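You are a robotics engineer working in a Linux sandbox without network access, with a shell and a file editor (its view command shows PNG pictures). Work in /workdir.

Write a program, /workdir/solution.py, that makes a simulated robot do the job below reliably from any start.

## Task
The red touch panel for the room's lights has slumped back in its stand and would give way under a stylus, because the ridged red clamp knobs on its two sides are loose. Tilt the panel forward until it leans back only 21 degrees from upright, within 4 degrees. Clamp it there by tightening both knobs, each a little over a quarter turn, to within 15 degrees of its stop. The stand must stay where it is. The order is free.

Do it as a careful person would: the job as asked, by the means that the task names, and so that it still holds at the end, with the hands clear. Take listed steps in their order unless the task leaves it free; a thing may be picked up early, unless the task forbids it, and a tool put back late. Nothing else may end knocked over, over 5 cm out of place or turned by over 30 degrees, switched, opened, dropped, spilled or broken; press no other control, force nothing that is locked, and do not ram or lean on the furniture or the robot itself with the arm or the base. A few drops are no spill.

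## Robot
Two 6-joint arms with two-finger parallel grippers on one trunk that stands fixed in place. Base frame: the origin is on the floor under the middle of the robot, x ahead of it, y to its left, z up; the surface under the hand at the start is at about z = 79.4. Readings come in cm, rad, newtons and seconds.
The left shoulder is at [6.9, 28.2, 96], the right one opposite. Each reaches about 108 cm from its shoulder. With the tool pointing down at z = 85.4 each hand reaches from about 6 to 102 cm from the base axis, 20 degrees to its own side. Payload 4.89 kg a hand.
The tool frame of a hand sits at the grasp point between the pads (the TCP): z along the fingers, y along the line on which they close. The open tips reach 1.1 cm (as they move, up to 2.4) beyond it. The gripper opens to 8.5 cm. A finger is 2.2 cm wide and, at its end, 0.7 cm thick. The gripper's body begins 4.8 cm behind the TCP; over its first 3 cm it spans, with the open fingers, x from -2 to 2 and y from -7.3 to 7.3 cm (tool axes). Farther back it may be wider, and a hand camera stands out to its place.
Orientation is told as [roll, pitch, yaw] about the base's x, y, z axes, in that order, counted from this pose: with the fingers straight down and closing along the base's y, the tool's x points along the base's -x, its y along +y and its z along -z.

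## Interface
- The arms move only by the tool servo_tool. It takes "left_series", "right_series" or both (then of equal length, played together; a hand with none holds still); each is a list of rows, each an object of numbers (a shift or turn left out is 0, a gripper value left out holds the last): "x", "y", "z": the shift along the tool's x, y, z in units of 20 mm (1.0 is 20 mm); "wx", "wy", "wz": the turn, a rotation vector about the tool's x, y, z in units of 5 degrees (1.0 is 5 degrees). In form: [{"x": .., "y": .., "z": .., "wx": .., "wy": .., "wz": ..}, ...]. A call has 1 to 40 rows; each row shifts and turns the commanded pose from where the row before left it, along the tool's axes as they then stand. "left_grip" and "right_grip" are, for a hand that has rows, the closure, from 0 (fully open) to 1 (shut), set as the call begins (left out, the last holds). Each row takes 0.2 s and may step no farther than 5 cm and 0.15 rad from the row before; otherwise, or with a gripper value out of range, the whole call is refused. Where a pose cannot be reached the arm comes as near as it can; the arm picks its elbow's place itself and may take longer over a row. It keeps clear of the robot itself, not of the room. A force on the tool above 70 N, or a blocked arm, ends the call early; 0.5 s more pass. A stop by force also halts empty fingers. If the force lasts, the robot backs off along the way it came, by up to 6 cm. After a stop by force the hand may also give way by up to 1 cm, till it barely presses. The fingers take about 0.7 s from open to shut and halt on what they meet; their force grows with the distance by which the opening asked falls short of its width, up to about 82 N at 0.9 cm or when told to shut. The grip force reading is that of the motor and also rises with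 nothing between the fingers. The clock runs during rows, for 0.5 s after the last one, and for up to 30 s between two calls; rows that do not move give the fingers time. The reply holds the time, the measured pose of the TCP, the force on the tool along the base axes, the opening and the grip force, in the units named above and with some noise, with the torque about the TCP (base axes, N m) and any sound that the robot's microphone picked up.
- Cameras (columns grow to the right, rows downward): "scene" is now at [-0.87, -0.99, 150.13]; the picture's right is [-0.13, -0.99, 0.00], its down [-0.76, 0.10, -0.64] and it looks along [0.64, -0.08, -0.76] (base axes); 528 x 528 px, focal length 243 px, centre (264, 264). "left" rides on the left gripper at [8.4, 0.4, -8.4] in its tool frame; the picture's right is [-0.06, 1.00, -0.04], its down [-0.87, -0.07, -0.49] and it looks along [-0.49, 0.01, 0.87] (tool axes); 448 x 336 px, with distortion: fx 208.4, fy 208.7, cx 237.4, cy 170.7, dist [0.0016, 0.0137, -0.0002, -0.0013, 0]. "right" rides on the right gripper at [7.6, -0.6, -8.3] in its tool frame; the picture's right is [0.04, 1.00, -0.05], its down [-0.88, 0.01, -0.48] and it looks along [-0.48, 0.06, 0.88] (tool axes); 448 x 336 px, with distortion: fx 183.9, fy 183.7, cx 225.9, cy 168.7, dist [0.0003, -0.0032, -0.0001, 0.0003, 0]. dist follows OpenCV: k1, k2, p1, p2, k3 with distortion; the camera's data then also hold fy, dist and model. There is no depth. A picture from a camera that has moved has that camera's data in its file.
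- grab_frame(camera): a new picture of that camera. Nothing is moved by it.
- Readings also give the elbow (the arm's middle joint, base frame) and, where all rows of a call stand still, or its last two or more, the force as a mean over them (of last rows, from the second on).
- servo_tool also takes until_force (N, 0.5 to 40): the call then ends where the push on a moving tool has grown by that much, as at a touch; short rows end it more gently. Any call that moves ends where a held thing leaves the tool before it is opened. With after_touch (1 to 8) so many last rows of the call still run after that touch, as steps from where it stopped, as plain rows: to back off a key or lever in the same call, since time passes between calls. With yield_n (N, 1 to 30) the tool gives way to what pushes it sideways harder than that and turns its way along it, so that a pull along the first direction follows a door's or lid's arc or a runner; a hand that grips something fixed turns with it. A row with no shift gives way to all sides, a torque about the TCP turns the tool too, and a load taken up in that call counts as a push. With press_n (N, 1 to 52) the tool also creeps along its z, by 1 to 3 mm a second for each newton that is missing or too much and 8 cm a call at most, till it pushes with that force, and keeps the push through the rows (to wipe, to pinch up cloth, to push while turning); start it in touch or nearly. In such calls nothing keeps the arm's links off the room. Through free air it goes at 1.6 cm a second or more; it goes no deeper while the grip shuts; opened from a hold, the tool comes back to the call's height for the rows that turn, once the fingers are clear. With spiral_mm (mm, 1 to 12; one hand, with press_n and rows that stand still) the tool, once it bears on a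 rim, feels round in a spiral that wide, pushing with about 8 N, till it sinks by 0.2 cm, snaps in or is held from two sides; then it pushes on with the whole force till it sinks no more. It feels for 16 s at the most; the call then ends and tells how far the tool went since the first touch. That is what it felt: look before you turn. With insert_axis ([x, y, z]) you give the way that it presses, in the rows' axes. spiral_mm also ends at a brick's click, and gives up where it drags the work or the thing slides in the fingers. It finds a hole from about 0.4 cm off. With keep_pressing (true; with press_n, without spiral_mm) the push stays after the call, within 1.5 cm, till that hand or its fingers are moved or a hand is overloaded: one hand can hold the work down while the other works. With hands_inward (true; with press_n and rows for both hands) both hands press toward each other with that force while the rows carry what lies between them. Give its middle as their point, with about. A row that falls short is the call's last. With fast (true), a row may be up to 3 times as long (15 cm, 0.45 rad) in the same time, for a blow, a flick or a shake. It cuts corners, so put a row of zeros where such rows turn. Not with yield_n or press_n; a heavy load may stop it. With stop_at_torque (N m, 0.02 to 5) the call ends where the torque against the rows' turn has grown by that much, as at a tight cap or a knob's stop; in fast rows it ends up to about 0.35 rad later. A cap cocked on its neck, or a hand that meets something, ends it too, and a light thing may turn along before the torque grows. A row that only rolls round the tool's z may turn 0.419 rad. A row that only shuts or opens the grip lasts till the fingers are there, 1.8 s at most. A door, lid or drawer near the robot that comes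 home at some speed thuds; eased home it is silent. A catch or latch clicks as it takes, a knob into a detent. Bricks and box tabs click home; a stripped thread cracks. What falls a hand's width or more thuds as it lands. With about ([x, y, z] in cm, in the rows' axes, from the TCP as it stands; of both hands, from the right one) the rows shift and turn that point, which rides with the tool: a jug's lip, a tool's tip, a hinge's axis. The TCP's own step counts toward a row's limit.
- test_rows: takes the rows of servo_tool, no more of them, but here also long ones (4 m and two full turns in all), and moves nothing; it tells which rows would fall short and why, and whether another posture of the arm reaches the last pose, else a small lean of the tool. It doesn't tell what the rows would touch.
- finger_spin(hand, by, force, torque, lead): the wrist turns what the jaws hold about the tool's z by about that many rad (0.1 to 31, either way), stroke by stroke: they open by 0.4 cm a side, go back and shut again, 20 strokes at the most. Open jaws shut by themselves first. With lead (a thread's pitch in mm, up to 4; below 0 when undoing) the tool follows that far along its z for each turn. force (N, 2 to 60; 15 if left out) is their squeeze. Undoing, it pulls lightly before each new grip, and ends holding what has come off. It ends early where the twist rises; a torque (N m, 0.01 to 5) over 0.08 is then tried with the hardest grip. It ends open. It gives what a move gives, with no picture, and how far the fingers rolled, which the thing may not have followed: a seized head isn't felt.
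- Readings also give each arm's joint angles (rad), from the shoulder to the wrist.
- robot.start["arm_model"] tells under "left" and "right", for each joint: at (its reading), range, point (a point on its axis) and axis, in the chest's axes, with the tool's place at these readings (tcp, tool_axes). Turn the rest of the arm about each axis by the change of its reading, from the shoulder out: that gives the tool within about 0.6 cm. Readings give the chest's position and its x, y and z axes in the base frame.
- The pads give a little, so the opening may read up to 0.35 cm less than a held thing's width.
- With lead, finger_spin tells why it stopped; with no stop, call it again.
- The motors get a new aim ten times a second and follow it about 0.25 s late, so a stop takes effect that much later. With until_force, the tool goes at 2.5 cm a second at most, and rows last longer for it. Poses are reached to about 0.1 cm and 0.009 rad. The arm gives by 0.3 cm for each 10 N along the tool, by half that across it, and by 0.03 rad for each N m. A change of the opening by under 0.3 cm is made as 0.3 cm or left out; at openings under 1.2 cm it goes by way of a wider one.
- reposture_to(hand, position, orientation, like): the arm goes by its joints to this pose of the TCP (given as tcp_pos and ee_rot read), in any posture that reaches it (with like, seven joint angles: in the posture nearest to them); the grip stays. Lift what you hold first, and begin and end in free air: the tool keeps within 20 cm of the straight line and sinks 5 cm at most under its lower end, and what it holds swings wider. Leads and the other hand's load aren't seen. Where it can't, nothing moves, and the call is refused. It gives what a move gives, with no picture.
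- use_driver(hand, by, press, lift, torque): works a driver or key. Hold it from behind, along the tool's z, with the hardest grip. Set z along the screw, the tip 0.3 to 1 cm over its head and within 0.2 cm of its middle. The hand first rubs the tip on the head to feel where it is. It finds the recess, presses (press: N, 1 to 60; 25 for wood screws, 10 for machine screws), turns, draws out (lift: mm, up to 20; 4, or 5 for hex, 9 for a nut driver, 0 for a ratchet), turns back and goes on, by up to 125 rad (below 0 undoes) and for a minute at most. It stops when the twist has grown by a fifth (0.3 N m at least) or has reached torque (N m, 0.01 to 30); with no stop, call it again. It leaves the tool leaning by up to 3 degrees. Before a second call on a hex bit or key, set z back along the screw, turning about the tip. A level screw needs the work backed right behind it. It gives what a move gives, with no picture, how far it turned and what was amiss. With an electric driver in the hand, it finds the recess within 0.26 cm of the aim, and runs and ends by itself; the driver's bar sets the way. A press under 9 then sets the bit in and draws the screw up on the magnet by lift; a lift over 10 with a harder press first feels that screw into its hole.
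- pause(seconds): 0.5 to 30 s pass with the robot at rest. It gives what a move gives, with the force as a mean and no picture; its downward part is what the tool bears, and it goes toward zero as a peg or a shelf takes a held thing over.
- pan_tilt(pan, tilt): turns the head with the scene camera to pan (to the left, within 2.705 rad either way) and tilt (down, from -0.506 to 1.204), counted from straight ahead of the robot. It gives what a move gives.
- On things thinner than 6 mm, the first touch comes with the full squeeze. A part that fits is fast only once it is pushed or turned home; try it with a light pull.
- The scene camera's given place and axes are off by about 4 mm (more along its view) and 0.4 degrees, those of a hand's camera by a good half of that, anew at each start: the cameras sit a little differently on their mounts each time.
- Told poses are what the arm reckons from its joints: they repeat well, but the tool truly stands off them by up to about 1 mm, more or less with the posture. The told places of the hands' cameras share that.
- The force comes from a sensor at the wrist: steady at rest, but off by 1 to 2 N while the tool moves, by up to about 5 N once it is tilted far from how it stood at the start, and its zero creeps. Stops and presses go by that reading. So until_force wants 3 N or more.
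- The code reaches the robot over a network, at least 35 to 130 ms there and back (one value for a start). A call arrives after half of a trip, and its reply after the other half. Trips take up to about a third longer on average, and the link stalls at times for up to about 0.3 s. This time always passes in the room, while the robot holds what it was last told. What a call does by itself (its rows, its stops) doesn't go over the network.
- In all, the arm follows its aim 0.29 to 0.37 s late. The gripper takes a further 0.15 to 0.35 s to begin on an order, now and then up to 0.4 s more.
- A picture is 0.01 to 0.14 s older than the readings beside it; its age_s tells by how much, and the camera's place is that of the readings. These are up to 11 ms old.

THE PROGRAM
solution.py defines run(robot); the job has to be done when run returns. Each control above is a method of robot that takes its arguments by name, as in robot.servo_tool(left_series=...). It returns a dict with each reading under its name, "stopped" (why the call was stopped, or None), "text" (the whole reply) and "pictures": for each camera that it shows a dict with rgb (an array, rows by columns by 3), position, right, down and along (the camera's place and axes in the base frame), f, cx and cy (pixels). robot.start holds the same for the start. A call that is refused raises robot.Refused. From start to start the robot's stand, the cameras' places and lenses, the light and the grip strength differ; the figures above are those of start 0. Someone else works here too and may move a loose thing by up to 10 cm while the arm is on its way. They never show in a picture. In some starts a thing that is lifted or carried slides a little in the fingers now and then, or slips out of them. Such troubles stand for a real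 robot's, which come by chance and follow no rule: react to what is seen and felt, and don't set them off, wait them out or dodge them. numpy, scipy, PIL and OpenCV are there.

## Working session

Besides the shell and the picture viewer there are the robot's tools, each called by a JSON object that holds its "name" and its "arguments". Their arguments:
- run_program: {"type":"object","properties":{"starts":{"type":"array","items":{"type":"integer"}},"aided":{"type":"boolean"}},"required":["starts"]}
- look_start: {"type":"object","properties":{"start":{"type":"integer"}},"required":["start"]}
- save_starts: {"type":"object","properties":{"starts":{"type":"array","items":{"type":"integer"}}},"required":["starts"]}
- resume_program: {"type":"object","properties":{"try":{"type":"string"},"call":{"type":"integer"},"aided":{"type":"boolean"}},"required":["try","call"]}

Start 0 reads:
time: 0.0
left_tcp_pos: [65.84, 32.36, 106.67]
left_ee_rot: [0.0, 0.002, 0.0]
left_ft_force: [0.0, 0.0, 0.0]
left_moment: [0.0, 0.0, 0.0]
left_finger_gap: 8.5
left_grasp_force: 0.1
left_joint angles: [-0.063, 0.248, 0.0, 1.484, 1.731, 1.571, -0.063]
left_elbow: [16.51, 42.0, 137.18]
right_tcp_pos: [58.34, -21.58, 111.17]
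right_ee_rot: [0.0, 0.0, 0.0]
right_ft_force: [0.0, 0.0, 0.0]
right_moment: [0.0, 0.0, 0.0]
right_finger_gap: 8.5
right_grasp_force: 0.1
right_joint angles: [0.131, 0.129, 0.0, 1.513, 1.642, 1.571, 0.131]
right_elbow: [11.32, -40.61, 138.1]
chest position: [-0.0, 0.01, 96.0]
chest axes: [[1.0, 0.0001, 0.0], [-0.0001, 1.0, 0.0], [0.0, 0.0, 1.0]]
head pan, tilt: [-0.129, 0.871]
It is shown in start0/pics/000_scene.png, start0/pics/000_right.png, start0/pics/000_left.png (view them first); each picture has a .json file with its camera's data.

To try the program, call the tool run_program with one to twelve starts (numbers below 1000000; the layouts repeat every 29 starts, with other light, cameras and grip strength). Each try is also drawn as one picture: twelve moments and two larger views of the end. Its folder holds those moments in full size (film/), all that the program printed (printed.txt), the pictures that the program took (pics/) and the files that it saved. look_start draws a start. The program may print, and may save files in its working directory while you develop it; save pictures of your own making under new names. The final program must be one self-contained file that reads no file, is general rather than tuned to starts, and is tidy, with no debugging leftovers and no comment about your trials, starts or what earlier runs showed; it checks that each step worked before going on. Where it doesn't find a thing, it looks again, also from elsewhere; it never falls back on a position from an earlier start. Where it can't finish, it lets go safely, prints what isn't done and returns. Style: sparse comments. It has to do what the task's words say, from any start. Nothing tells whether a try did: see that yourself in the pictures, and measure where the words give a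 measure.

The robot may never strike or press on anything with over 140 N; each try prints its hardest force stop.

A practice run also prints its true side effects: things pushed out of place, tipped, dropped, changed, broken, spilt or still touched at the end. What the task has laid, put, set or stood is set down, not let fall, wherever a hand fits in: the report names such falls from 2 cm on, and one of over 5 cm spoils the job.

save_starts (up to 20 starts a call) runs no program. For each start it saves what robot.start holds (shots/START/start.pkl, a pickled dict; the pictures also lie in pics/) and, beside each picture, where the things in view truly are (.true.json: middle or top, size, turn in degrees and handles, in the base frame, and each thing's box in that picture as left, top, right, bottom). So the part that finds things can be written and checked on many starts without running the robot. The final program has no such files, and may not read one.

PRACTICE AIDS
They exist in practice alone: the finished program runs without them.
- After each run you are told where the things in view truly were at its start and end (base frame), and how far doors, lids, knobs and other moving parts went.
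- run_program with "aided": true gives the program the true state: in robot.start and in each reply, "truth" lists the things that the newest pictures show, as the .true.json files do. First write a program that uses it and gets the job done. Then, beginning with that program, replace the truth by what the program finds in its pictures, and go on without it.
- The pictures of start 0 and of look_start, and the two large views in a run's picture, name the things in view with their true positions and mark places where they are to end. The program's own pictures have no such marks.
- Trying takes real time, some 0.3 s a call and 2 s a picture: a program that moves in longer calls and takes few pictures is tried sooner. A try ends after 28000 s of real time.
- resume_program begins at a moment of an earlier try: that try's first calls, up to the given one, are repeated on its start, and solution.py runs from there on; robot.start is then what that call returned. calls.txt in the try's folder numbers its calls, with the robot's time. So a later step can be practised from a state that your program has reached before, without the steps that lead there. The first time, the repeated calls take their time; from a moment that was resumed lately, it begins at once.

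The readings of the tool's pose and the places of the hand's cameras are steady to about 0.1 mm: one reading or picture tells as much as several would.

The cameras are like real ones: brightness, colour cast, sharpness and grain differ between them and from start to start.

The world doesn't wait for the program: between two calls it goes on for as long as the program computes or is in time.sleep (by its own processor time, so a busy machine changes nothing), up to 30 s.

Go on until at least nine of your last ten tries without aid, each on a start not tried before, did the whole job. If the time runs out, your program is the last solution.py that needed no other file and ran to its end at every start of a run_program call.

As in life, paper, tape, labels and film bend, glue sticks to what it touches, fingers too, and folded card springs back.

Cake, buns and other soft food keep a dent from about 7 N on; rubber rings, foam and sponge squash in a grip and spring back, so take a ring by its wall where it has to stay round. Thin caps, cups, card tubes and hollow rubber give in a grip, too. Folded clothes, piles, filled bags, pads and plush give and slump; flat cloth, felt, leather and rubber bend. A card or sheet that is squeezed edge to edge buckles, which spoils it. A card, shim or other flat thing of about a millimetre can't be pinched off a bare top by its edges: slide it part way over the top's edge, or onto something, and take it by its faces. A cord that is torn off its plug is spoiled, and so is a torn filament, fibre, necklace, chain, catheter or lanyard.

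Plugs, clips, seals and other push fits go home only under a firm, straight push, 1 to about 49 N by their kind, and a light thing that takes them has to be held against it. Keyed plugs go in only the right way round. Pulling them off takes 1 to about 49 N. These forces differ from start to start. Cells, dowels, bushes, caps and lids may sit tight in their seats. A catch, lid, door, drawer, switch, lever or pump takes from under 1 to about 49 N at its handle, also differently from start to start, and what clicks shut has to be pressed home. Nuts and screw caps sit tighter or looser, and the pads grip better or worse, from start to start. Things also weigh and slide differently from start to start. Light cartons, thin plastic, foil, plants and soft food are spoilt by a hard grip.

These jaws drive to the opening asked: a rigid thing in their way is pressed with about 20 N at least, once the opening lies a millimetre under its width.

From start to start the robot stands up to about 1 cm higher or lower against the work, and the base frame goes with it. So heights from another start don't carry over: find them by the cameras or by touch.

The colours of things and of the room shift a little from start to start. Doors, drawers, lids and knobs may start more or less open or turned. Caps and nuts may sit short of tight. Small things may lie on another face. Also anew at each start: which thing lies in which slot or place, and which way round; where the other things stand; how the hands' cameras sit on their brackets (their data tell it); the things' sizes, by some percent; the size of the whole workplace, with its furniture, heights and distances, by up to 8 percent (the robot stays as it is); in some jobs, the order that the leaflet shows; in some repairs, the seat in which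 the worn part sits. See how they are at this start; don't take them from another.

```bash
cd /workdir; ls -laR . | head -50; cat start0/pics/*.json; nproc; python3 -c "import cv2, scipy, numpy; print(cv2.__version__, scipy.__version__, numpy.__version__)"
```

```text
.:
total 16
drwxr-xr-x  4 agent agent 4096 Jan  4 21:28 .
drwxr-xr-x 22 root  root  4096 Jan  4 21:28 ..
drwxr-xr-x  2 agent agent 4096 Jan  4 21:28 pics
drwxr-xr-x  3 agent agent 4096 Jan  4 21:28 start0

./pics:
total 8
drwxr-xr-x 2 agent agent 4096 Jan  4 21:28 .
drwxr-xr-x 4 agent agent 4096 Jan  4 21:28 ..

./start0:
total 12
drwxr-xr-x 3 agent agent 4096 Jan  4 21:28 .
drwxr-xr-x 4 agent agent 4096 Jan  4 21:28 ..
drwxr-xr-x 2 agent agent 4096 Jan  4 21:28 pics

./start0/pics:
total 836
drwxr-xr-x 2 agent agent   4096 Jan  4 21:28 .
drwxr-xr-x 3 agent agent   4096 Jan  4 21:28 ..
-rw-r--r-- 1 agent agent    274 Jan  1  1970 000_left.json
-rw-r--r-- 1 agent agent 206192 Jan  1  1970 000_left.png
-rw-r--r-- 1 agent agent    272 Jan  1  1970 000_right.json
-rw-r--r-- 1 agent agent 229007 Jan  1  1970 000_right.png
-rw-r--r-- 1 agent agent    197 Jan  1  1970 000_scene.json
-rw-r--r-- 1 agent agent 396837 Jan  1  1970 000_scene.png
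{"position": [57.51, 32.79, 115.01], "right": [0.062, 0.9971, 0.0434], "down": [0.8706, -0.0753, 0.4862], "along": [0.4881, 0.0076, -0.8727], "f": 208.4, "cx": 237.4, "cy": 170.7, "fy": 208.7, "dist": [0.0016, 0.0137, -0.0002, -0.0013, 0], "model": "radial", "age_s": 0.029}{"position": [50.78, -22.12, 119.6], "right": [-0.0419, 0.998, 0.0477], "down": [0.8773, 0.0139, 0.4799], "along": [0.4782, 0.062, -0.876], "f": 183.9, "cx": 225.9, "cy": 168.7, "fy": 183.7, "dist": [0.0003, -0.0032, -0.0001, 0.0003, 0], "model": "radial", "age_s": 0.038}{"position": [-0.87, -0.99, 150.13], "right": [-0.1279, -0.9918, 0.0], "down": [-0.7582, 0.0978, -0.6447], "along": [0.6394, -0.0824, -0.7645], "f": 242.9, "cx": 264.0, "cy": 264.0, "age_s": 0.032}2
4.12.0 1.16.1 2.3.5
```

View /workdir/start0/pics/000_scene.png

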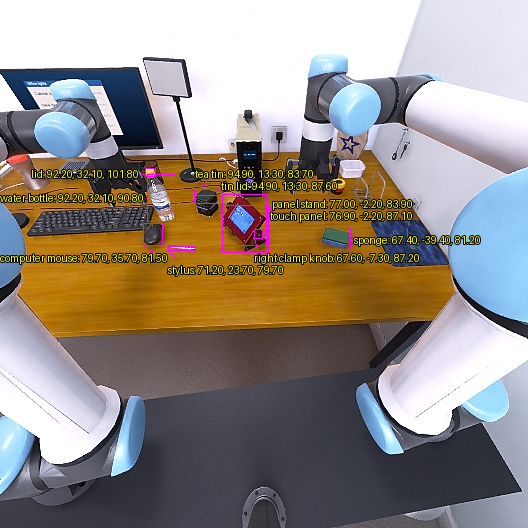

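View /workdir/start0/pics/000_right.png

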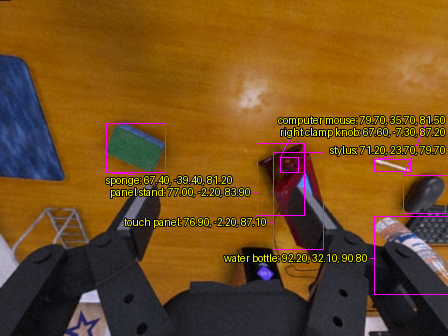

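View /workdir/start0/pics/000_left.png

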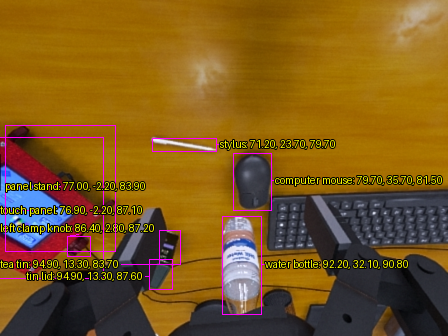

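{"name": "save_starts", "arguments": {"starts": [0,1,2,3,4,5,6,7,8,9,10,11,12,13,14,15,16,17]}}

```text
shots/0: start.pkl, pics/000_scene.true.json, pics/000_right.true.json, pics/000_left.true.json
shots/1: start.pkl, pics/000_scene.true.json, pics/000_right.true.json, pics/000_left.true.json
shots/2: start.pkl, pics/000_scene.true.json, pics/000_right.true.json, pics/000_left.true.json
shots/3: start.pkl, pics/000_scene.true.json, pics/000_right.true.json, pics/000_left.true.json
shots/4: start.pkl, pics/000_scene.true.json, pics/000_right.true.json, pics/000_left.true.json
shots/5: start.pkl, pics/000_scene.true.json, pics/000_right.true.json, pics/000_left.true.json
shots/6: start.pkl, pics/000_scene.true.json, pics/000_right.true.json, pics/000_left.true.json
shots/7: start.pkl, pics/000_scene.true.json, pics/000_right.true.json, pics/000_left.true.json
shots/8: start.pkl, pics/000_scene.true.json, pics/000_right.true.json, pics/000_left.true.json
shots/9: start.pkl, pics/000_scene.true.json, pics/000_right.true.json, pics/000_left.true.json
shots/10: start.pkl, pics/000_scene.true.json, pics/000_right.true.json, pics/000_left.true.json
shots/11: start.pkl, pics/000_scene.true.json, pics/000_right.true.json, pics/000_left.true.json
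shots/12: start.pkl, pics/000_scene.true.json, pics/000_right.true.json, pics/000_left.true.json
shots/13: start.pkl, pics/000_scene.true.json, pics/000_right.true.json, pics/000_left.true.json
shots/14: start.pkl, pics/000_scene.true.json, pics/000_right.true.json, pics/000_left.true.json
shots/15: start.pkl, pics/000_scene.true.json, pics/000_right.true.json, pics/000_left.true.json
shots/16: start.pkl, pics/000_scene.true.json, pics/000_right.true.json, pics/000_left.true.json
shots/17: start.pkl, pics/000_scene.true.json, pics/000_right.true.json, pics/000_left.true.json
```

```bash
cd /workdir; ls -R shots | head -30; cat shots/0/pics/*scene*.true.json; python3 -c "
import pickle
d=pickle.load(open('shots/0/start.pkl','rb'))
for k,v in d.items():
    if k!='pictures': print(k,v)
for k,v in d['pictures'].items(): print(k,{a:(b if a!='rgb' else b.shape) for a,b in v.items()})
"
```

```text
shots:
0
1
10
11
12
13
14
15
16
17
2
3
4
5
6
7
8
9

shots/0:
pics
start.pkl

shots/0/pics:
000_left.json
000_left.png
000_left.true.json
000_right.json
000_right.png
{"time_s": 0.0, "things": [{"name": "touch panel", "centre": [76.9, -2.2, 87.1], "handles": [[78.8, -5.7, 91.2]], "moves": "turns", "axis": [0.88, 0.47, 0.0], "pivot": [77.0, -2.3, 87.2], "now": 45.0, "shut_open": [21.0, 50.0], "box": [222, 194, 266, 245]}, {"name": "left clamp knob", "centre": [86.4, 2.8, 87.2], "handles": [[86.5, 2.8, 87.2]], "moves": "turns", "axis": [0.88, 0.47, 0.0], "pivot": [86.4, 2.8, 87.2], "now": 100.0, "shut_open": [0.0, 120.0]}, {"name": "right clamp knob", "centre": [67.6, -7.3, 87.2], "handles": [[67.5, -7.4, 87.2]], "moves": "turns", "axis": [-0.88, -0.47, 0.0], "pivot": [67.6, -7.3, 87.2], "now": 100.0, "shut_open": [0.0, 120.0], "box": [254, 229, 262, 238]}, {"name": "lid", "centre":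 [92.2, 32.1, 101.8], "size": [3.4, 3.4, 1.4], "yaw": -95.0, "tilt": 0, "foot_top_z": [101.1, 102.5], "box": [145, 168, 155, 176]}, {"name": "computer mouse", "centre": [79.7, 35.7, 81.5], "size": [7.2, 12.8, 4.2], "yaw": -89.0, "tilt": 0, "foot_top_z": [79.4, 83.6], "box": [143, 223, 162, 245]}, {"name": "stylus", "centre": [71.2, 23.7, 79.7], "size": [11.4, 0.7, 0.6], "yaw": -105.0, "tilt": 0, "foot_top_z": [79.4, 80.0], "box": [168, 246, 195, 250]}, {"name": "water bottle", "centre": [92.2, 32.1, 90.8], "size": [6.8, 6.8, 22.7], "yaw": -95.0, "tilt": 0, "foot_top_z": [79.4, 102.1], "box": [147, 174, 175, 221]}, {"name": "sponge", "centre": [67.4, -39.4, 81.2], "corners": [[72.5, -36.7, 79.8], [66.9, -33.7, 79.8], [62.3, -42.1, 81.2], [67.9, -45.1, 79.8]], "top_z": 82.8, "box": [321, 227, 350, 249]}, {"name": "tin lid", "centre": [94.9, 13.3, 87.6], "size": [8.2, 7.4, 1.1], "yaw": -32.0, "tilt": 0, "foot_top_z": [87.1, 88.2], "box": [194, 189, 217, 203]}, {"name": "panel stand", "centre": [77.0, -2.2, 83.9], "size": [19.7, 11.2, 8.9], "yaw": -152.0, "tilt": 0, "foot_top_z": [79.4, 88.4], "box": [222, 205, 268, 252]}, {"name": "tea tin", "centre": [94.9, 13.3, 83.7], "size": [7.9, 7.0, 8.4], "yaw": -32.0, "tilt": 0, "foot_top_z": [79.4, 87.9], "box": [195, 195, 219, 217]}]}stopped None
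text time: 0.0
left_tcp_pos: [65.84, 32.36, 106.67]
left_ee_rot: [0.0, 0.002, 0.0]
left_ft_force: [0.0, 0.0, 0.0]
left_moment: [0.0, 0.0, 0.0]
left_finger_gap: 8.5
left_grasp_force: 0.1
left_joint angles: [-0.063, 0.248, 0.0, 1.484, 1.731, 1.571, -0.063]
left_elbow: [16.51, 42.0, 137.18]
right_tcp_pos: [58.34, -21.58, 111.17]
right_ee_rot: [0.0, 0.0, 0.0]
right_ft_force: [0.0, 0.0, 0.0]
right_moment: [0.0, 0.0, 0.0]
right_finger_gap: 8.5
right_grasp_force: 0.1
right_joint angles: [0.131, 0.129, 0.0, 1.513, 1.642, 1.571, 0.131]
right_elbow: [11.32, -40.61, 138.1]
chest position: [-0.0, 0.01, 96.0]
chest axes: [[1.0, 0.0001, 0.0], [-0.0001, 1.0, 0.0], [0.0, 0.0, 1.0]]
head pan, tilt: [-0.129, 0.871]
time 0.0
left_tcp_pos [65.84, 32.36, 106.67]
left_ee_rot [0.0, 0.002, 0.0]
left_ft_force [0.0, 0.0, 0.0]
left_moment [0.0, 0.0, 0.0]
left_finger_gap 8.5
left_grasp_force 0.1
left_joint angles [-0.063, 0.248, 0.0, 1.484, 1.731, 1.571, -0.063]
left_elbow [16.51, 42.0, 137.18]
right_tcp_pos [58.34, -21.58, 111.17]
right_ee_rot [0.0, 0.0, 0.0]
right_ft_force [0.0, 0.0, 0.0]
right_moment [0.0, 0.0, 0.0]
right_finger_gap 8.5
right_grasp_force 0.1
right_joint angles [0.131, 0.129, 0.0, 1.513, 1.642, 1.571, 0.131]
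right_elbow [11.32, -40.61, 138.1]
chest position [-0.0, 0.01, 96.0]
chest axes [[1.0, 0.0001, 0.0], [-0.0001, 1.0, 0.0], [0.0, 0.0, 1.0]]
head pan, tilt [-0.129, 0.871]
arm_model {'left': {'at': [-0.06336, 0.24836, 0.0, 1.48423, 1.73119, 1.5708, -0.06301], 'range': [[-2.96706, 2.96706], [-1.65806, 1.95477], [0.0, 0.0], [0.03491, 2.86234], [-1.15192, 4.76475], [-2.96706, 2.96706], [-3.05433, 3.05433]], 'point': [[6.0, 42.0, 0.0], [6.87, 28.23, 0.0], [6.87, 28.23, 0.0], [16.47, 41.96, 41.2], [55.08, 44.41, 34.88], [55.88, 31.74, 34.88], [65.85, 32.37, 24.87]], 'axis': [[0.0, 0.0, -1.0], [-0.0633, 0.998, 0.0], [0.0, 0.0, 0.0], [-0.0633, 0.998, 0.0], [0.0633, -0.998, 0.0], [0.998, 0.0633, -0.0014], [0.0014, 0.0001, 1.0]], 'slides': [False, False, False, False, False, False, False], 'tcp': [65.83, 32.37, 10.66], 'tool_axes': [[-1.0, -0.0002, 0.0014], [-0.0002, 1.0, -0.0001], [-0.0014, -0.0001, -1.0]]}, 'right': {'at': [0.13125, 0.12898, 0.0, 1.51268, 1.64201, 1.57097, 0.13125], 'range': [[-2.96706, 2.96706], [-1.65806, 1.95477], [0.0, 0.0], [0.03491, 2.86234], [-1.15192, 4.76475], [-2.96706, 2.96706], [-3.05433, 3.05433]], 'point': [[6.0, -42.0, 0.0], [4.2, -28.32, 0.0], [4.2, -28.32, 0.0], [11.33, -40.59, 42.15], [50.1, -35.48, 39.37], [48.44, -22.89, 39.37], [58.35, -21.58, 29.37]], 'axis': [[0.0, 0.0, 1.0], [-0.1308, 0.9914, 0.0], [0.0, 0.0, 0.0], [-0.1308, 0.9914, 0.0], [0.1308, -0.9914, 0.0], [-0.9914, -0.1308, -0.0002], [0.0002, -0.0002, -1.0]], 'slides': [False, False, False, False, False, False, False], 'tcp': [58.35, -21.58, 15.16], 'tool_axes': [[-1.0, 0.0001, -0.0002], [0.0001, 1.0, -0.0002], [0.0002, -0.0002, -1.0]]}}
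scene {'position': array([ -0.87,  -0.99, 150.13]), 'right': array([-0.1279, -0.9918,  0.    ]), 'down': array([-0.7582,  0.0978, -0.6447]), 'along': array([ 0.6394, -0.0824, -0.7645]), 'f': 242.9, 'cx': 264.0, 'cy': 264.0, 'age_s': 0.032, 'rgb': (528, 528, 3)}
right {'position': array([ 50.78, -22.12, 119.6 ]), 'right': array([-0.0419,  0.998 ,  0.0477]), 'down': array([0.8773, 0.0139, 0.4799]), 'along': array([ 0.4782,  0.062 , -0.876 ]), 'f': 183.9, 'cx': 225.9, 'cy': 168.7, 'fy': 183.7, 'dist': array([ 0.0003, -0.0032, -0.0001,  0.0003,  0.    ]), 'model': 'radial', 'age_s': 0.038, 'rgb': (336, 448, 3)}
left {'position': array([ 57.51,  32.79, 115.01]), 'right': array([0.062 , 0.9971, 0.0434]), 'down': array([ 0.8706, -0.0753,  0.4862]), 'along': array([ 0.4881,  0.0076, -0.8727]), 'f': 208.4, 'cx': 237.4, 'cy': 170.7, 'fy': 208.7, 'dist': array([ 0.0016,  0.0137, -0.0002, -0.0013,  0.    ]), 'model': 'radial', 'age_s': 0.029, 'rgb': (336, 448, 3)}
```

```bash
cd /workdir; cat > truth.py <<'E'
import json,pickle,numpy as np,glob
def truth(s):
    T={}
    for f in glob.glob(f'/workdir/shots/{s}/pics/*.true.json'):
        for t in json.load(open(f))['things']: T[t['name']]=t
    return T
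def start(s): return pickle.load(open(f'/workdir/shots/{s}/start.pkl','rb'))
E
python3 -c "
from truth import *
import cv2
ims=[];crops=[]
for s in range(18):
    T=truth(s);d=start(s)
    p=T['touch panel'];st=T['panel stand']
    l=T.get('left clamp knob');r=T.get('right clamp knob')
    print(s,p['pivot'],'ax',round(np.degrees(np.arctan2(p['axis'][1],p['axis'][0]))),p['now'],p['shut_open'],st['size'],st['foot_top_z'],'h',np.round(np.linalg.norm(np.array(p['handles'][0])-p['pivot']),2),[ (k['now'],round(np.linalg.norm(np.array(k['centre'])-p['pivot']),2),k['shut_open']) if k else None for k in (l,r)],d['left_tcp_pos'],d['right_tcp_pos'])
    print('     ',[(n,np.round(np.array(t['centre'])-p['pivot'])[:2].tolist()) for n,t in T.items() if 'panel' not in n and 'knob' not in n and 'lid' not in n])
    im=d['pictures']['scene']['rgb'];ims.append(im)
    b=json.load(open(f'shots/{s}/pics/000_scene.true.json'))['things'];b=[t for t in b if t['name']=='touch panel'][0]['box']
    cx=(b[0]+b[2])//2;cy=(b[1]+b[3])//2
    crops.append(cv2.resize(im[cy-45:cy+45,cx-45:cx+45],None,fx=3.5,fy=3.5,interpolation=cv2.INTER_CUBIC))
cv2.imwrite('m1.png',np.vstack([np.hstack(ims[i*3:i*3+3]) for i in range(3)])[...,::-1])
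cv2.imwrite('m2.png',np.vstack([np.hstack(crops[i*6:i*6+6]) for i in range(3)])[...,::-1])
"
```

```text
0 [77.0, -2.3, 87.2] ax 28 45.0 [21.0, 50.0] [19.7, 11.2, 8.9] [79.4, 88.4] h 5.55 [(100.0, np.float64(10.69), [0.0, 120.0]), (100.0, np.float64(10.65), [0.0, 120.0])] [65.84, 32.36, 106.67] [58.34, -21.58, 111.17]
      [('computer mouse', [3.0, 38.0]), ('stylus', [-6.0, 26.0]), ('water bottle', [15.0, 34.0]), ('sponge', [-10.0, -37.0]), ('tea tin', [18.0, 16.0])]Traceback (most recent call last):
  File "<string>", line 7, in <module>
    p=T['touch panel'];st=T['panel stand']
                          ~^^^^^^^^^^^^^^^
KeyError: 'panel stand'
```

View /workdir/m1.png

```text
The path /workdir/m1.png does not exist. Please provide a valid path.
```

View /workdir/m2.png

```text
The path /workdir/m2.png does not exist. Please provide a valid path.
```

```bash
cd /workdir; python3 -c "
from truth import *
import cv2
ims=[];crops=[]
for s in range(18):
    T=truth(s);d=start(s)
    p=T['touch panel'];st=T.get('panel stand',{})
    l=T.get('left clamp knob');r=T.get('right clamp knob')
    print(s,p['pivot'],'ax',round(np.degrees(np.arctan2(p['axis'][1],p['axis'][0]))),p['now'],p['shut_open'],st.get('size'),st.get('foot_top_z'),'h',np.round(np.linalg.norm(np.array(p['handles'][0])-p['pivot']),2),[ (k['now'],round(float(np.linalg.norm(np.array(k['centre'])-p['pivot'])),2),k['shut_open'][1]) if k else None for k in (l,r)],d['left_tcp_pos'],d['right_tcp_pos'])
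    print('     ',[(n,np.round(np.array(t['centre'])-p['pivot'])[:2].astype(int).tolist()) for n,t in T.items() if 'panel' not in n and 'knob' not in n and 'lid' not in n])
    im=d['pictures']['scene']['rgb'];ims.append(im)
    b=json.load(open(f'shots/{s}/pics/000_scene.true.json'))['things'];b=[t for t in b if t['name']=='touch panel'][0]['box']
    cx=(b[0]+b[2])//2;cy=(b[1]+b[3])//2
    crops.append(cv2.resize(im[cy-45:cy+45,cx-45:cx+45],None,fx=3.5,fy=3.5,interpolation=cv2.INTER_CUBIC))
cv2.imwrite('m1.png',np.vstack([np.hstack(ims[i*3:i*3+3]) for i in range(3)])[...,::-1])
cv2.imwrite('m2.png',np.vstack([np.hstack(crops[i*6:i*6+6]) for i in range(3)])[...,::-1])
"
```

```text
0 [77.0, -2.3, 87.2] ax 28 45.0 [21.0, 50.0] [19.7, 11.2, 8.9] [79.4, 88.4] h 5.55 [(100.0, 10.69, 120.0), (100.0, 10.65, 120.0)] [65.84, 32.36, 106.67] [58.34, -21.58, 111.17]
      [('computer mouse', [3, 38]), ('stylus', [-6, 26]), ('water bottle', [15, 34]), ('sponge', [-10, -37]), ('tea tin', [18, 16])]
1 [79.1, 11.9, 80.1] ax 38 45.0 [21.0, 50.0] None None h 5.09 [(100.0, 9.76, 120.0), (100.0, 9.84, 120.0)] [55.13, 32.11, 108.95] [62.89, -17.54, 107.12]
      [('sponge', [-3, -37]), ('stylus', [-10, 21]), ('computer mouse', [-3, 35]), ('water bottle', [9, 33])]
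2 [80.2, -3.9, 78.0] ax 28 45.0 [21.0, 50.0] None None h 5.01 [(100.0, 9.66, 120.0), (100.0, 9.66, 120.0)] [52.22, 20.45, 104.95] [56.07, -29.01, 104.55]
      [('sponge', [-8, -37]), ('stylus', [-6, 24])]
3 [78.6, 8.7, 86.0] ax 36 45.0 [21.0, 50.0] None None h 5.46 [(100.0, 10.46, 120.0), (100.0, 10.38, 120.0)] [50.6, 31.93, 114.22] [54.52, -13.0, 113.75]
      [('stylus', [-11, 25]), ('sponge', [-5, -33]), ('computer mouse', [-2, 37])]
4 [78.2, 7.1, 79.1] ax 34 45.0 [21.0, 50.0] [17.7, 10.0, 8.0] [72.1, 80.1] h 5.0 [None, (100.0, 9.65, 120.0)] [63.29, 28.14, 100.46] [54.63, -12.39, 106.13]
      [('stylus', [-10, 23]), ('computer mouse', [-1, 34]), ('water bottle', [11, 32]), ('sponge', [-5, -30]), ('tea tin', [15, 16])]
5 [70.8, 2.6, 79.1] ax 35 45.0 [21.0, 50.0] [17.9, 10.1, 8.1] [72.1, 80.2] h 5.05 [(100.0, 9.63, 120.0), (100.0, 9.71, 120.0)] [68.63, 31.68, 99.75] [55.49, -23.16, 100.92]
      [('water bottle', [10, 32]), ('computer mouse', [-1, 34]), ('stylus', [-8, 23]), ('sponge', [-5, -38]), ('tea tin', [15, 16]), ('keyboard', [7, 61]), ('sticker', [23, -2])]
6 [78.5, 1.1, 78.5] ax 30 45.0 [21.0, 50.0] [17.5, 9.9, 7.9] [71.7, 79.6] h 4.98 [None, (100.0, 9.5, 120.0)] [59.66, 26.38, 104.85] [56.92, -20.8, 105.06]
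      [('sponge', [-15, -32]), ('stylus', [-6, 23]), ('computer mouse', [1, 34]), ('water bottle', [13, 31])]
7 [57.0, -2.1, 79.3] ax 32 45.0 [21.0, 50.0] [17.9, 10.2, 8.1] [72.3, 80.4] h 5.07 [(100.0, 9.71, 120.0), (100.0, 9.71, 120.0)] [57.89, 27.56, 98.32] [55.0, -27.67, 99.41]
      [('water bottle', [12, 32]), ('computer mouse', [0, 35]), ('sponge', [-14, -28]), ('stylus', [-8, 23]), ('tea tin', [15, 15]), ('test button', [23, -5]), ('sticker', [23, -3]), ('keyboard', [10, 61])]
8 [76.0, 3.0, 87.8] ax 33 45.0 [21.0, 50.0] [19.8, 11.2, 8.9] [80.0, 89.0] h 5.61 [(100.0, 10.76, 120.0), (100.0, 10.71, 120.0)] [65.6, 31.9, 107.9] [62.4, -23.83, 107.97]
      [('stylus', [-11, 26]), ('computer mouse', [0, 38]), ('water bottle', [12, 36]), ('sponge', [-14, -42]), ('tea tin', [17, 17])]
9 [71.8, 2.0, 86.4] ax 31 45.0 [21.0, 50.0] [19.3, 10.9, 8.7] [78.8, 87.5] h 5.43 [(100.0, 10.5, 120.0), (100.0, 10.36, 120.0)] [51.65, 21.83, 112.93] [67.53, -30.16, 107.27]
      [('sponge', [-14, -43]), ('stylus', [-8, 26]), ('computer mouse', [1, 37]), ('insulating tape', [31, -44]), ('water bottle', [13, 34]), ('mouse mat', [-10, -66]), ('usb lead plug', [-15, -66])]
10 [79.3, 3.2, 86.9] ax 32 45.0 [21.0, 50.0] [19.5, 11.1, 8.8] [79.3, 88.1] h 5.5 [(100.0, 10.6, 120.0), (100.0, 10.6, 120.0)] [50.22, 24.84, 110.03] [57.84, -16.74, 113.82]
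      [('stylus', [-8, 24]), ('sponge', [-17, -38]), ('computer mouse', [0, 38])]
11 [75.9, -2.9, 77.2] ax 27 45.0 [21.0, 50.0] [17.6, 10.0, 8.0] [70.4, 78.3] h 5.02 [(100.0, 9.57, 120.0), (100.0, 9.57, 120.0)] [66.28, 31.34, 98.65] [60.06, -31.62, 102.32]
      [('computer mouse', [3, 34]), ('stylus', [-6, 25]), ('water bottle', [14, 30]), ('sponge', [-15, -38]), ('tea tin', [16, 14]), ('usb lead plug', [-17, -59]), ('mouse mat', [-13, -60]), ('keyboard', [15, 59])]
12 [78.0, 5.8, 85.8] ax 35 45.0 [21.0, 50.0] [19.1, 10.8, 8.6] [78.3, 87.0] h 5.41 [(100.0, 10.35, 120.0), (100.0, 10.35, 120.0)] [52.41, 30.98, 108.42] [66.77, -25.63, 107.63]
      [('sponge', [-10, -42]), ('stylus', [-10, 24]), ('computer mouse', [-2, 37]), ('water bottle', [11, 35])]
13 [75.2, -3.6, 89.4] ax 26 45.0 [21.0, 50.0] [20.0, 11.4, 9.1] [81.5, 90.6] h 5.65 [None, (100.0, 10.78, 120.0)] [58.18, 18.82, 113.09] [51.37, -22.19, 117.09]
      [('stylus', [-5, 28]), ('sponge', [-18, -32]), ('computer mouse', [4, 38]), ('water bottle', [17, 34])]
14 [74.5, 0.1, 78.4] ax 31 45.0 [21.0, 50.0] [17.7, 10.1, 8.0] [71.4, 79.5] h 4.98 [None, (100.0, 9.64, 120.0)] [57.1, 28.83, 106.94] [50.47, -24.41, 102.29]
      [('sponge', [-16, -33]), ('stylus', [-7, 22]), ('computer mouse', [1, 34]), ('water bottle', [12, 31])]
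15 [74.7, 3.5, 80.8] ax 35 45.0 [21.0, 50.0] [18.1, 10.2, 8.2] [73.8, 82.0] h 5.18 [None, (100.0, 9.77, 120.0)] [54.48, 27.2, 99.17] [72.97, -32.89, 98.99]
      [('stylus', [-8, 24]), ('sponge', [-16, -32]), ('computer mouse', [-2, 35]), ('water bottle', [10, 33]), ('mouse mat', [-5, -62]), ('usb lead plug', [-10, -62]), ('wire letter rack', [24, -52]), ('usb lead', [3, -66]), ('tea tin', [15, 16]), ('insulating tape', [37, -44])]
16 [75.9, -2.8, 89.2] ax 29 45.0 [21.0, 50.0] None None h 5.66 [(100.0, 10.79, 120.0), (100.0, 10.79, 120.0)] [58.28, 27.87, 112.51] [51.81, -21.41, 117.25]
      [('stylus', [-9, 28]), ('computer mouse', [2, 38]), ('sponge', [-18, -35]), ('water bottle', [15, 35])]
17 [77.4, -4.1, 78.3] ax 29 45.0 [21.0, 50.0] None None h 4.98 [(100.0, 9.58, 120.0), (100.0, 9.58, 120.0)] [58.96, 22.66, 105.15] [55.2, -31.56, 101.7]
      [('sponge', [-13, -38]), ('stylus', [-6, 25]), ('computer mouse', [2, 34]), ('water bottle', [14, 31]), ('usb lead plug', [-16, -60])]
```

View /workdir/m1.png

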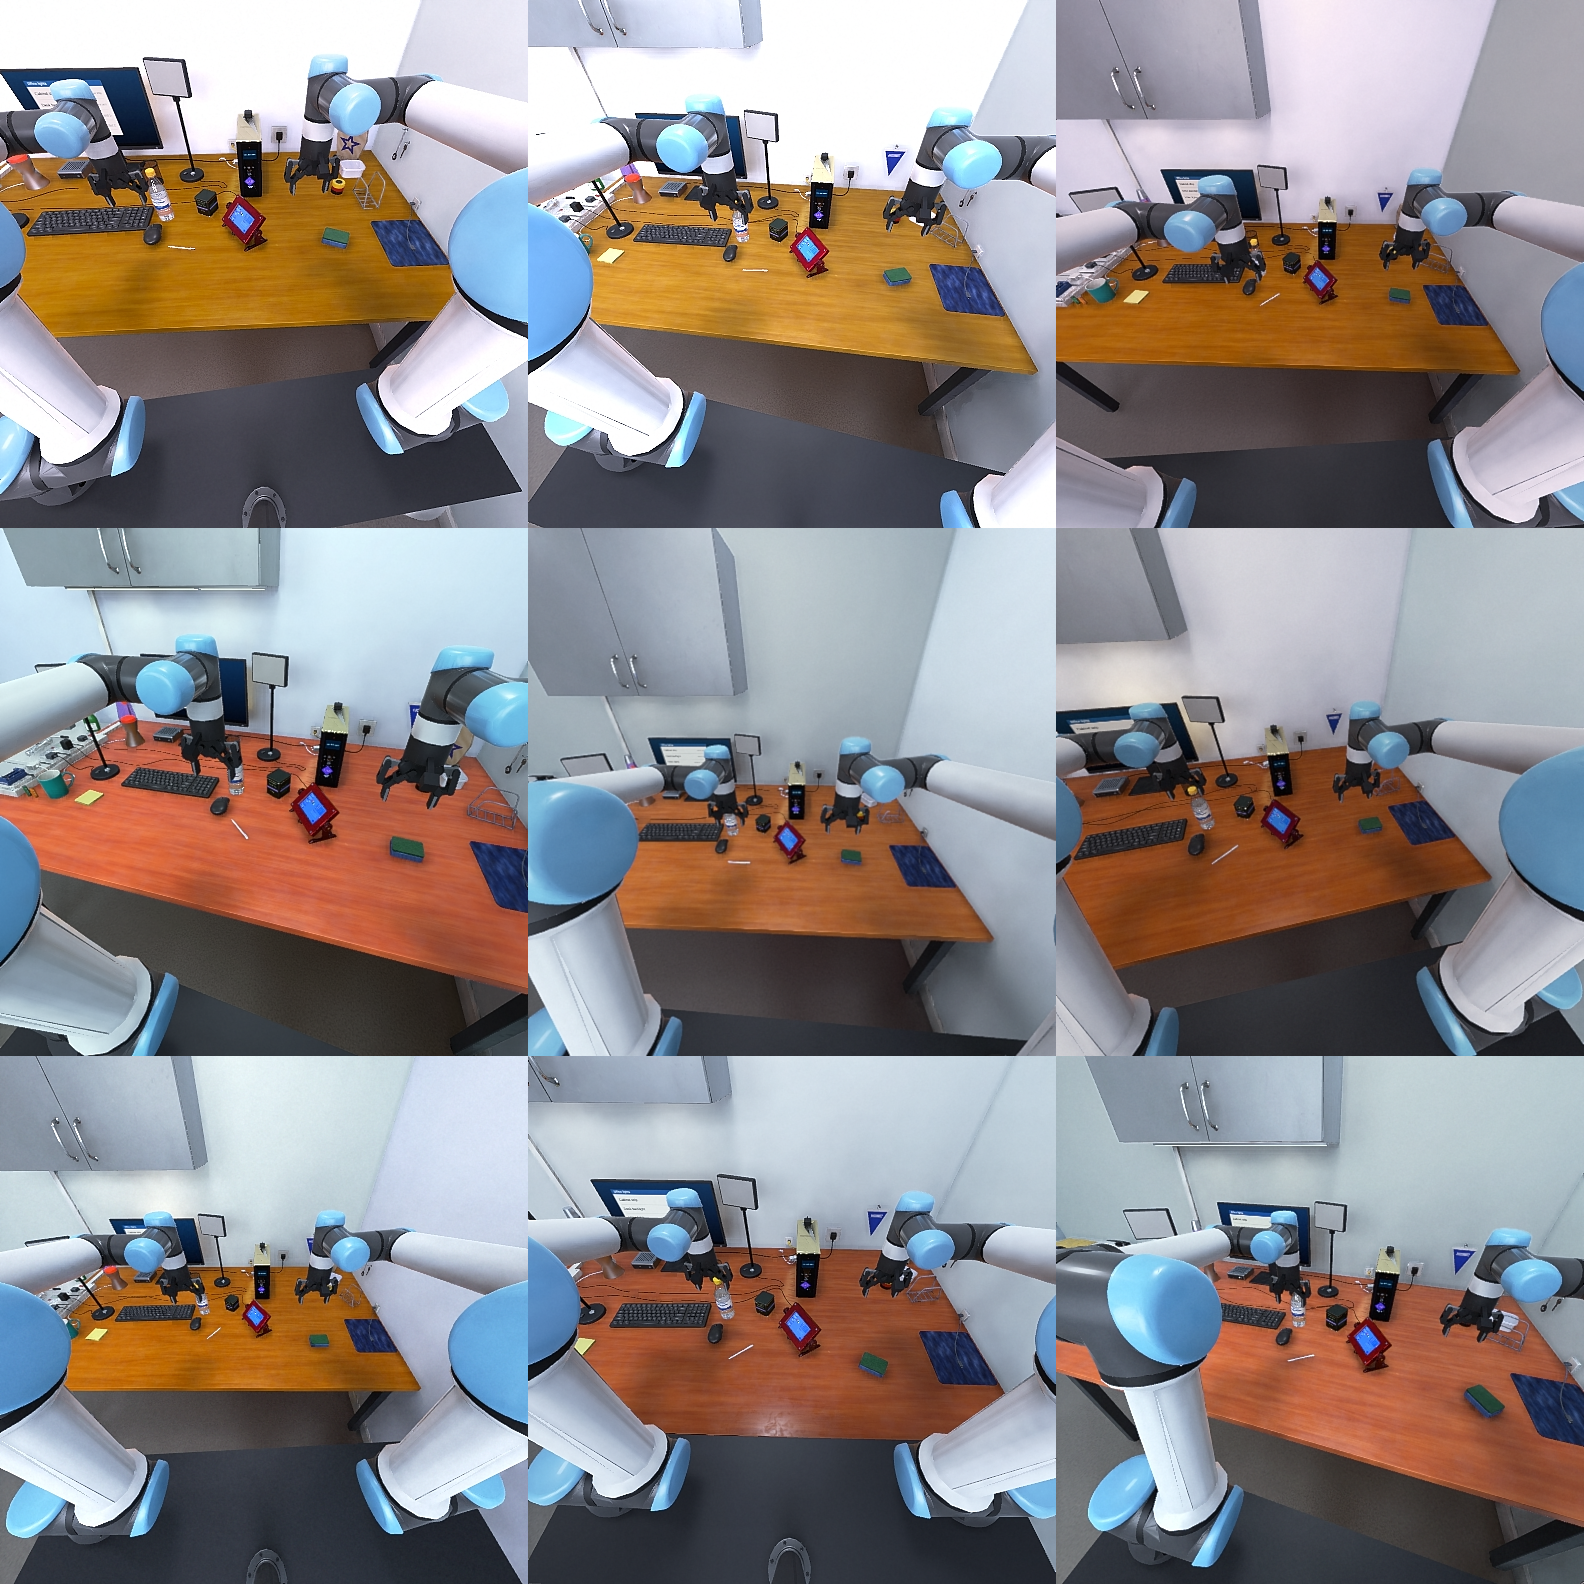

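View /workdir/m2.png

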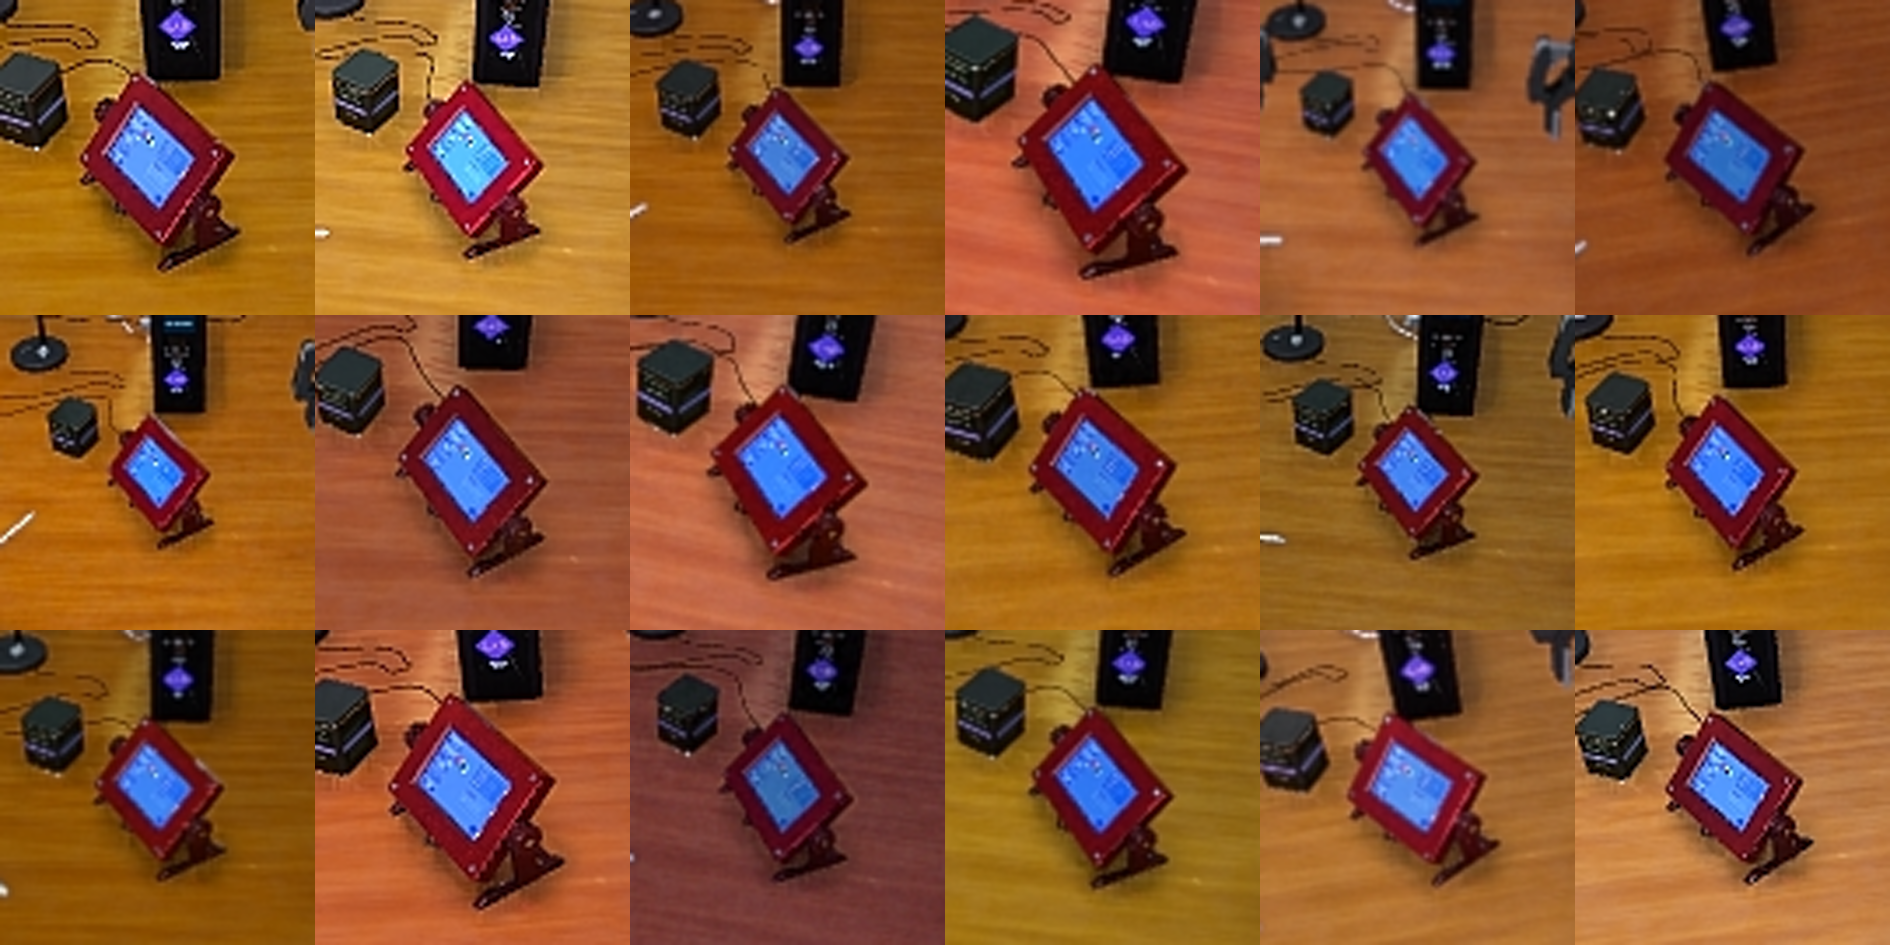

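```bash
cd /workdir; cat > base.py <<'E'
import numpy as np
import cv2
from scipy.spatial.transform import Rotation as Rot

UP = np.array([0.0, 0.0, 1.0])
DOWN_AXES = np.diag([-1.0, 1.0, -1.0])

def unit(v):
    v = np.asarray(v, float)
    return v / np.linalg.norm(v)

def turn(axis, degrees):
    return Rot.from_rotvec(unit(axis) * np.radians(degrees)).as_matrix()

def axes_from(z, x):
    z = unit(z)
    x = unit(x - z * (x @ z))
    return np.column_stack([x, np.cross(z, x), z])

class Rig:
    def __init__(self, robot):
        self.robot = robot
        self.now = robot.start
        self.mount = {}
        for h in ('left', 'right'):
            pic = robot.start.get('pictures', {}).get(h) or self.picture(h)
            p, R = self.pose(h)
            self.mount[h] = (R.T @ (pic['position'] - p), R.T @ np.column_stack([pic['right'], pic['down'], pic['along']]))

    def pose(self, h):
        return np.array(self.now[h + '_tcp_pos'], float), Rot.from_euler('xyz', self.now[h + '_ee_rot']).as_matrix() @ DOWN_AXES

    def picture(self, cam):
        r = self.robot.grab_frame(camera=cam)
        self.truth = r.get('truth')
        return r['pictures'][cam]

    def rows(self, start, poses, step=4.0, swing=7.5):
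        rows = []
        p, R = start
        for q, S in poses:
            w = Rot.from_matrix(R.T @ S).as_rotvec()
            n = max(1, int(np.ceil(max(np.linalg.norm(q - p) / step, np.degrees(np.linalg.norm(w)) / swing))))
            for i in range(n):
                d = (R @ Rot.from_rotvec(w * i / n).as_matrix()).T @ (q - p) / n
                rows.append(dict(zip(('x', 'y', 'z', 'wx', 'wy', 'wz'), map(float, [*(d / 2), *(np.degrees(w) / n / 5)]))))
            p, R = q, S
        return rows

    def move(self, h, poses, grip=None, step=4.0, swing=7.5, still=0, **kw):
        rows = self.rows(self.pose(h), poses, step, swing) + [{'x': 0.0}] * still
        if grip is not None:
            kw[h + '_grip'] = grip
        for i in range(0, len(rows), 40):
            self.now = self.robot.servo_tool(**{h + '_series': rows[i:i + 40]}, **kw)
            if self.now['stopped']:
                break
        return self.now

    def view_pose(self, h, target, eye, xdir):
        c, C = self.mount[h]
        along = unit(target - eye)
        down = unit(-xdir + along * (xdir @ along))
        R = np.column_stack([np.cross(down, along), down, along]) @ C.T
        R = Rot.from_matrix(R).as_matrix()
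        return eye - R @ c, R
E
cat > e1.py <<'E'
import pickle
def run(robot):
    g = Rig(robot)
    T = {t['name']: t for t in robot.start['truth']}
    P = np.array(T['touch panel']['pivot']); a = unit(T['touch panel']['axis']); f = np.cross(UP, a)
    shots = []
    def look(h, tgt, eye, xd):
        pose = g.view_pose(h, tgt, eye, xd)
        print(robot.test_rows(**{h + '_series': g.rows(g.pose(h), [pose])})['text'])
        r = g.move(h, [pose])
        p, R = g.pose(h)
        print(h, 'err', np.round(p - pose[0], 2), np.degrees(Rot.from_matrix(R.T @ pose[1]).magnitude()), r['stopped'], list(r['pictures']), r[h + '_joint angles'])
        pic = g.picture(h)
        shots.append((h, pic, g.truth))
        return r
    r = look('left', P, P + 22 * f + 22 * UP, f - UP)
    print(r['text'])
    look('left', P, P + 14 * f + 16 * UP, f - UP)
    look('left', P + 10 * a, P + 14 * a + 8 * f + 20 * UP, f)
    look('left', P + 6 * a, P + 10 * a + 22 * f + 10 * UP, UP)
    look('left', P, P + 35 * f + 25 * UP, UP)
    look('right', P - 8 * a, P - 22 * a + 18 * UP, -a)
    look('right', P - 10 * a, P - 12 * a + 20 * UP, -a)
    look('right', P, P - 8 * a - 18 * f + 16 * UP, -a)
    pickle.dump(shots, open('shots.pkl', 'wb'))
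E
sed -i "s/look('left', P + 6 \* a, P + 10 \* a + 22 \* f + 10 \* UP, UP)/look('left', P + 6 * a, P + 4 * a + 20 * f + 13 * UP, f - UP)/; s/P + 35 \* f + 25 \* UP, UP)/P + 35 * f + 28 * UP, f - UP)/" e1.py
cat base.py e1.py > solution.py
```

```text
(no output)
```

{"name": "run_program", "arguments": {"starts": [0], "aided": true}}

```text
start 0: the program ran to its end; ended at 16 s after 24 calls; force stops 0; side effects: none; picture: runs/002_start0/film.png
truly, at the start (base frame, cm): touch panel middle [76.9, -2.2, 87.1], turned to 45.0 degrees (shut 21.0, open 50.0); left clamp knob middle [86.4, 2.8, 87.2], turned to 100.0 degrees (shut 0.0, open 120.0); right clamp knob middle [67.6, -7.3, 87.2], turned to 100.0 degrees (shut 0.0, open 120.0); lid middle [92.2, 32.1, 101.8], turned -95.0 degrees; computer mouse middle [79.7, 35.7, 81.5], turned -89.0 degrees; stylus middle [71.2, 23.7, 79.7], turned -105.0 degrees; water bottle middle [92.2, 32.1, 90.8], turned -95.0 degrees; sponge middle [67.4, -39.4, 81.2]; tin lid middle [94.9, 13.3, 87.6], turned -32.0 degrees; panel stand middle [77.0, -2.2, 83.9], turned -152.0 degrees; tea tin middle [94.9, 13.3, 83.7], turned -32.0 degrees
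truly, at the end (base frame, cm): touch panel middle [76.9, -2.2, 87.1], turned to 45.0 degrees (shut 21.0, open 50.0); left clamp knob middle [86.4, 2.8, 87.2], turned to 100.0 degrees (shut 0.0, open 120.0); right clamp knob middle [67.6, -7.3, 87.2], turned to 100.0 degrees (shut 0.0, open 120.0); panel stand middle [77.0, -2.2, 83.9], turned -152.0 degrees; sticker middle [102.3, -7.2, 88.6], turned -95.0 degrees; tin lid middle [94.9, 13.3, 87.6], turned -32.0 degrees; stylus middle [71.2, 23.7, 79.7], turned -105.0 degrees; tea tin middle [94.9, 13.3, 83.7], turned -32.0 degrees; sponge middle [67.4, -39.4, 81.2]; computer mouse middle [79.7, 35.7, 81.5], turned -89.0 degrees; water bottle middle [92.2, 32.1, 90.8], turned -95.0 degrees; backup battery middle [118.6, -9.0, 93.0], turned -95.0 degrees
truly, parts that move: touch panel turns from 21 (shut) to 50 (open) degrees: 45 at the start, 45 to 45 on the way, 45 at the end; left clamp knob turns from 0 (shut) to 120 (open) degrees: 100 at the start, 100 to 100 on the way, 100 at the end; right clamp knob turns from 0 (shut) to 120 (open) degrees: 100 at the start, 100 to 100 on the way, 100 at the end; test button slides from 0 (shut) to 2 (open) mm: -0 at the start, -0 to -0 on the way, -0 at the end; battery power button slides from 0 (shut) to 2 (open) mm: -0 at the start, -0 to -0 on the way, -0 at the end
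every row is in reach
left err [-0.03 -0.02 -0.02] 0.16287650037537918 None [] [0.22, 0.475, 0.0, 1.318, 1.944, 1.333, -0.787]
time: 2.7
left_tcp_pos: [71.22, 7.87, 103.44]
left_ee_rot: [-0.059, -0.274, -1.016]
left_ft_force: [-0.7, -1.3, 0.7]
left_moment: [0.2, -0.07, 0.09]
left_finger_gap: 8.5
left_grasp_force: 0.1
left_joint angles: [0.22, 0.475, 0.0, 1.318, 1.944, 1.333, -0.787]
left_elbow: [24.81, 37.1, 133.8]
right_tcp_pos: [58.35, -21.58, 111.17]
right_ee_rot: [0.0, 0.0, 0.0]
right_ft_force: [-0.1, -0.1, 0.0]
right_moment: [0.02, 0.0, 0.0]
right_finger_gap: 8.5
right_grasp_force: 0.1
right_joint angles: [0.131, 0.129, 0.0, 1.513, 1.642, 1.571, 0.131]
right_elbow: [11.32, -40.61, 138.1]
left joints allow a turn about the tool's z of: [2.269, -3.84]
chest position: [-0.0, 0.01, 96.0]
chest axes: [[1.0, -0.0001, 0.0], [0.0001, 1.0, -0.0001], [0.0, 0.0001, 1.0]]
head pan, tilt: [-0.129, 0.871]
every row is in reach
left err [ 0.02 -0.03  0.01] 0.3740906404042311 None [] [0.314, 0.698, 0.0, 1.112, 1.925, 1.4, -0.7]
left hand would fall short: row 3, 4 (row 3: joint 3 at its end (1 is at the shoulder); short by 1.7 cm and 0.052 rad; no clear posture reaches the last pose from here; it does with the tool turned by [-0.122, -0.506, 0.035] rad about the base axes)
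left err [-4.63 -0.96 -0.56] 8.713122352854358 None [] [0.283, 1.229, 0.0, 0.021, 1.129, 1.459, -0.75]
every row is in reach
left err [-0.09  0.02  0.04] 0.3349079603429103 None [] [0.171, 0.579, 0.0, 1.435, 2.354, 1.215, -0.749]
every row is in reach
left err [-0.03 -0.05 -0.02] 0.3731944008705484 None [] [0.023, 0.182, 0.0, 1.555, 1.899, 1.215, -0.977]
every row is in reach
right err [0.01 0.02 0.01] 0.09382373139251411 None [] [0.321, 0.405, 0.0, 1.552, 2.122, 1.592, -0.124]
every row is in reach
right err [ 0.   -0.07 -0.03] 0.15199959763731494 None [] [0.356, 0.887, 0.0, 0.693, 1.187, 1.667, -0.082]
every row is in reach
right err [ 0.04 -0.06  0.03] 0.3094089158974568 None [] [0.031, 1.237, 0.0, 0.098, 0.738, 0.988, -0.681]
```

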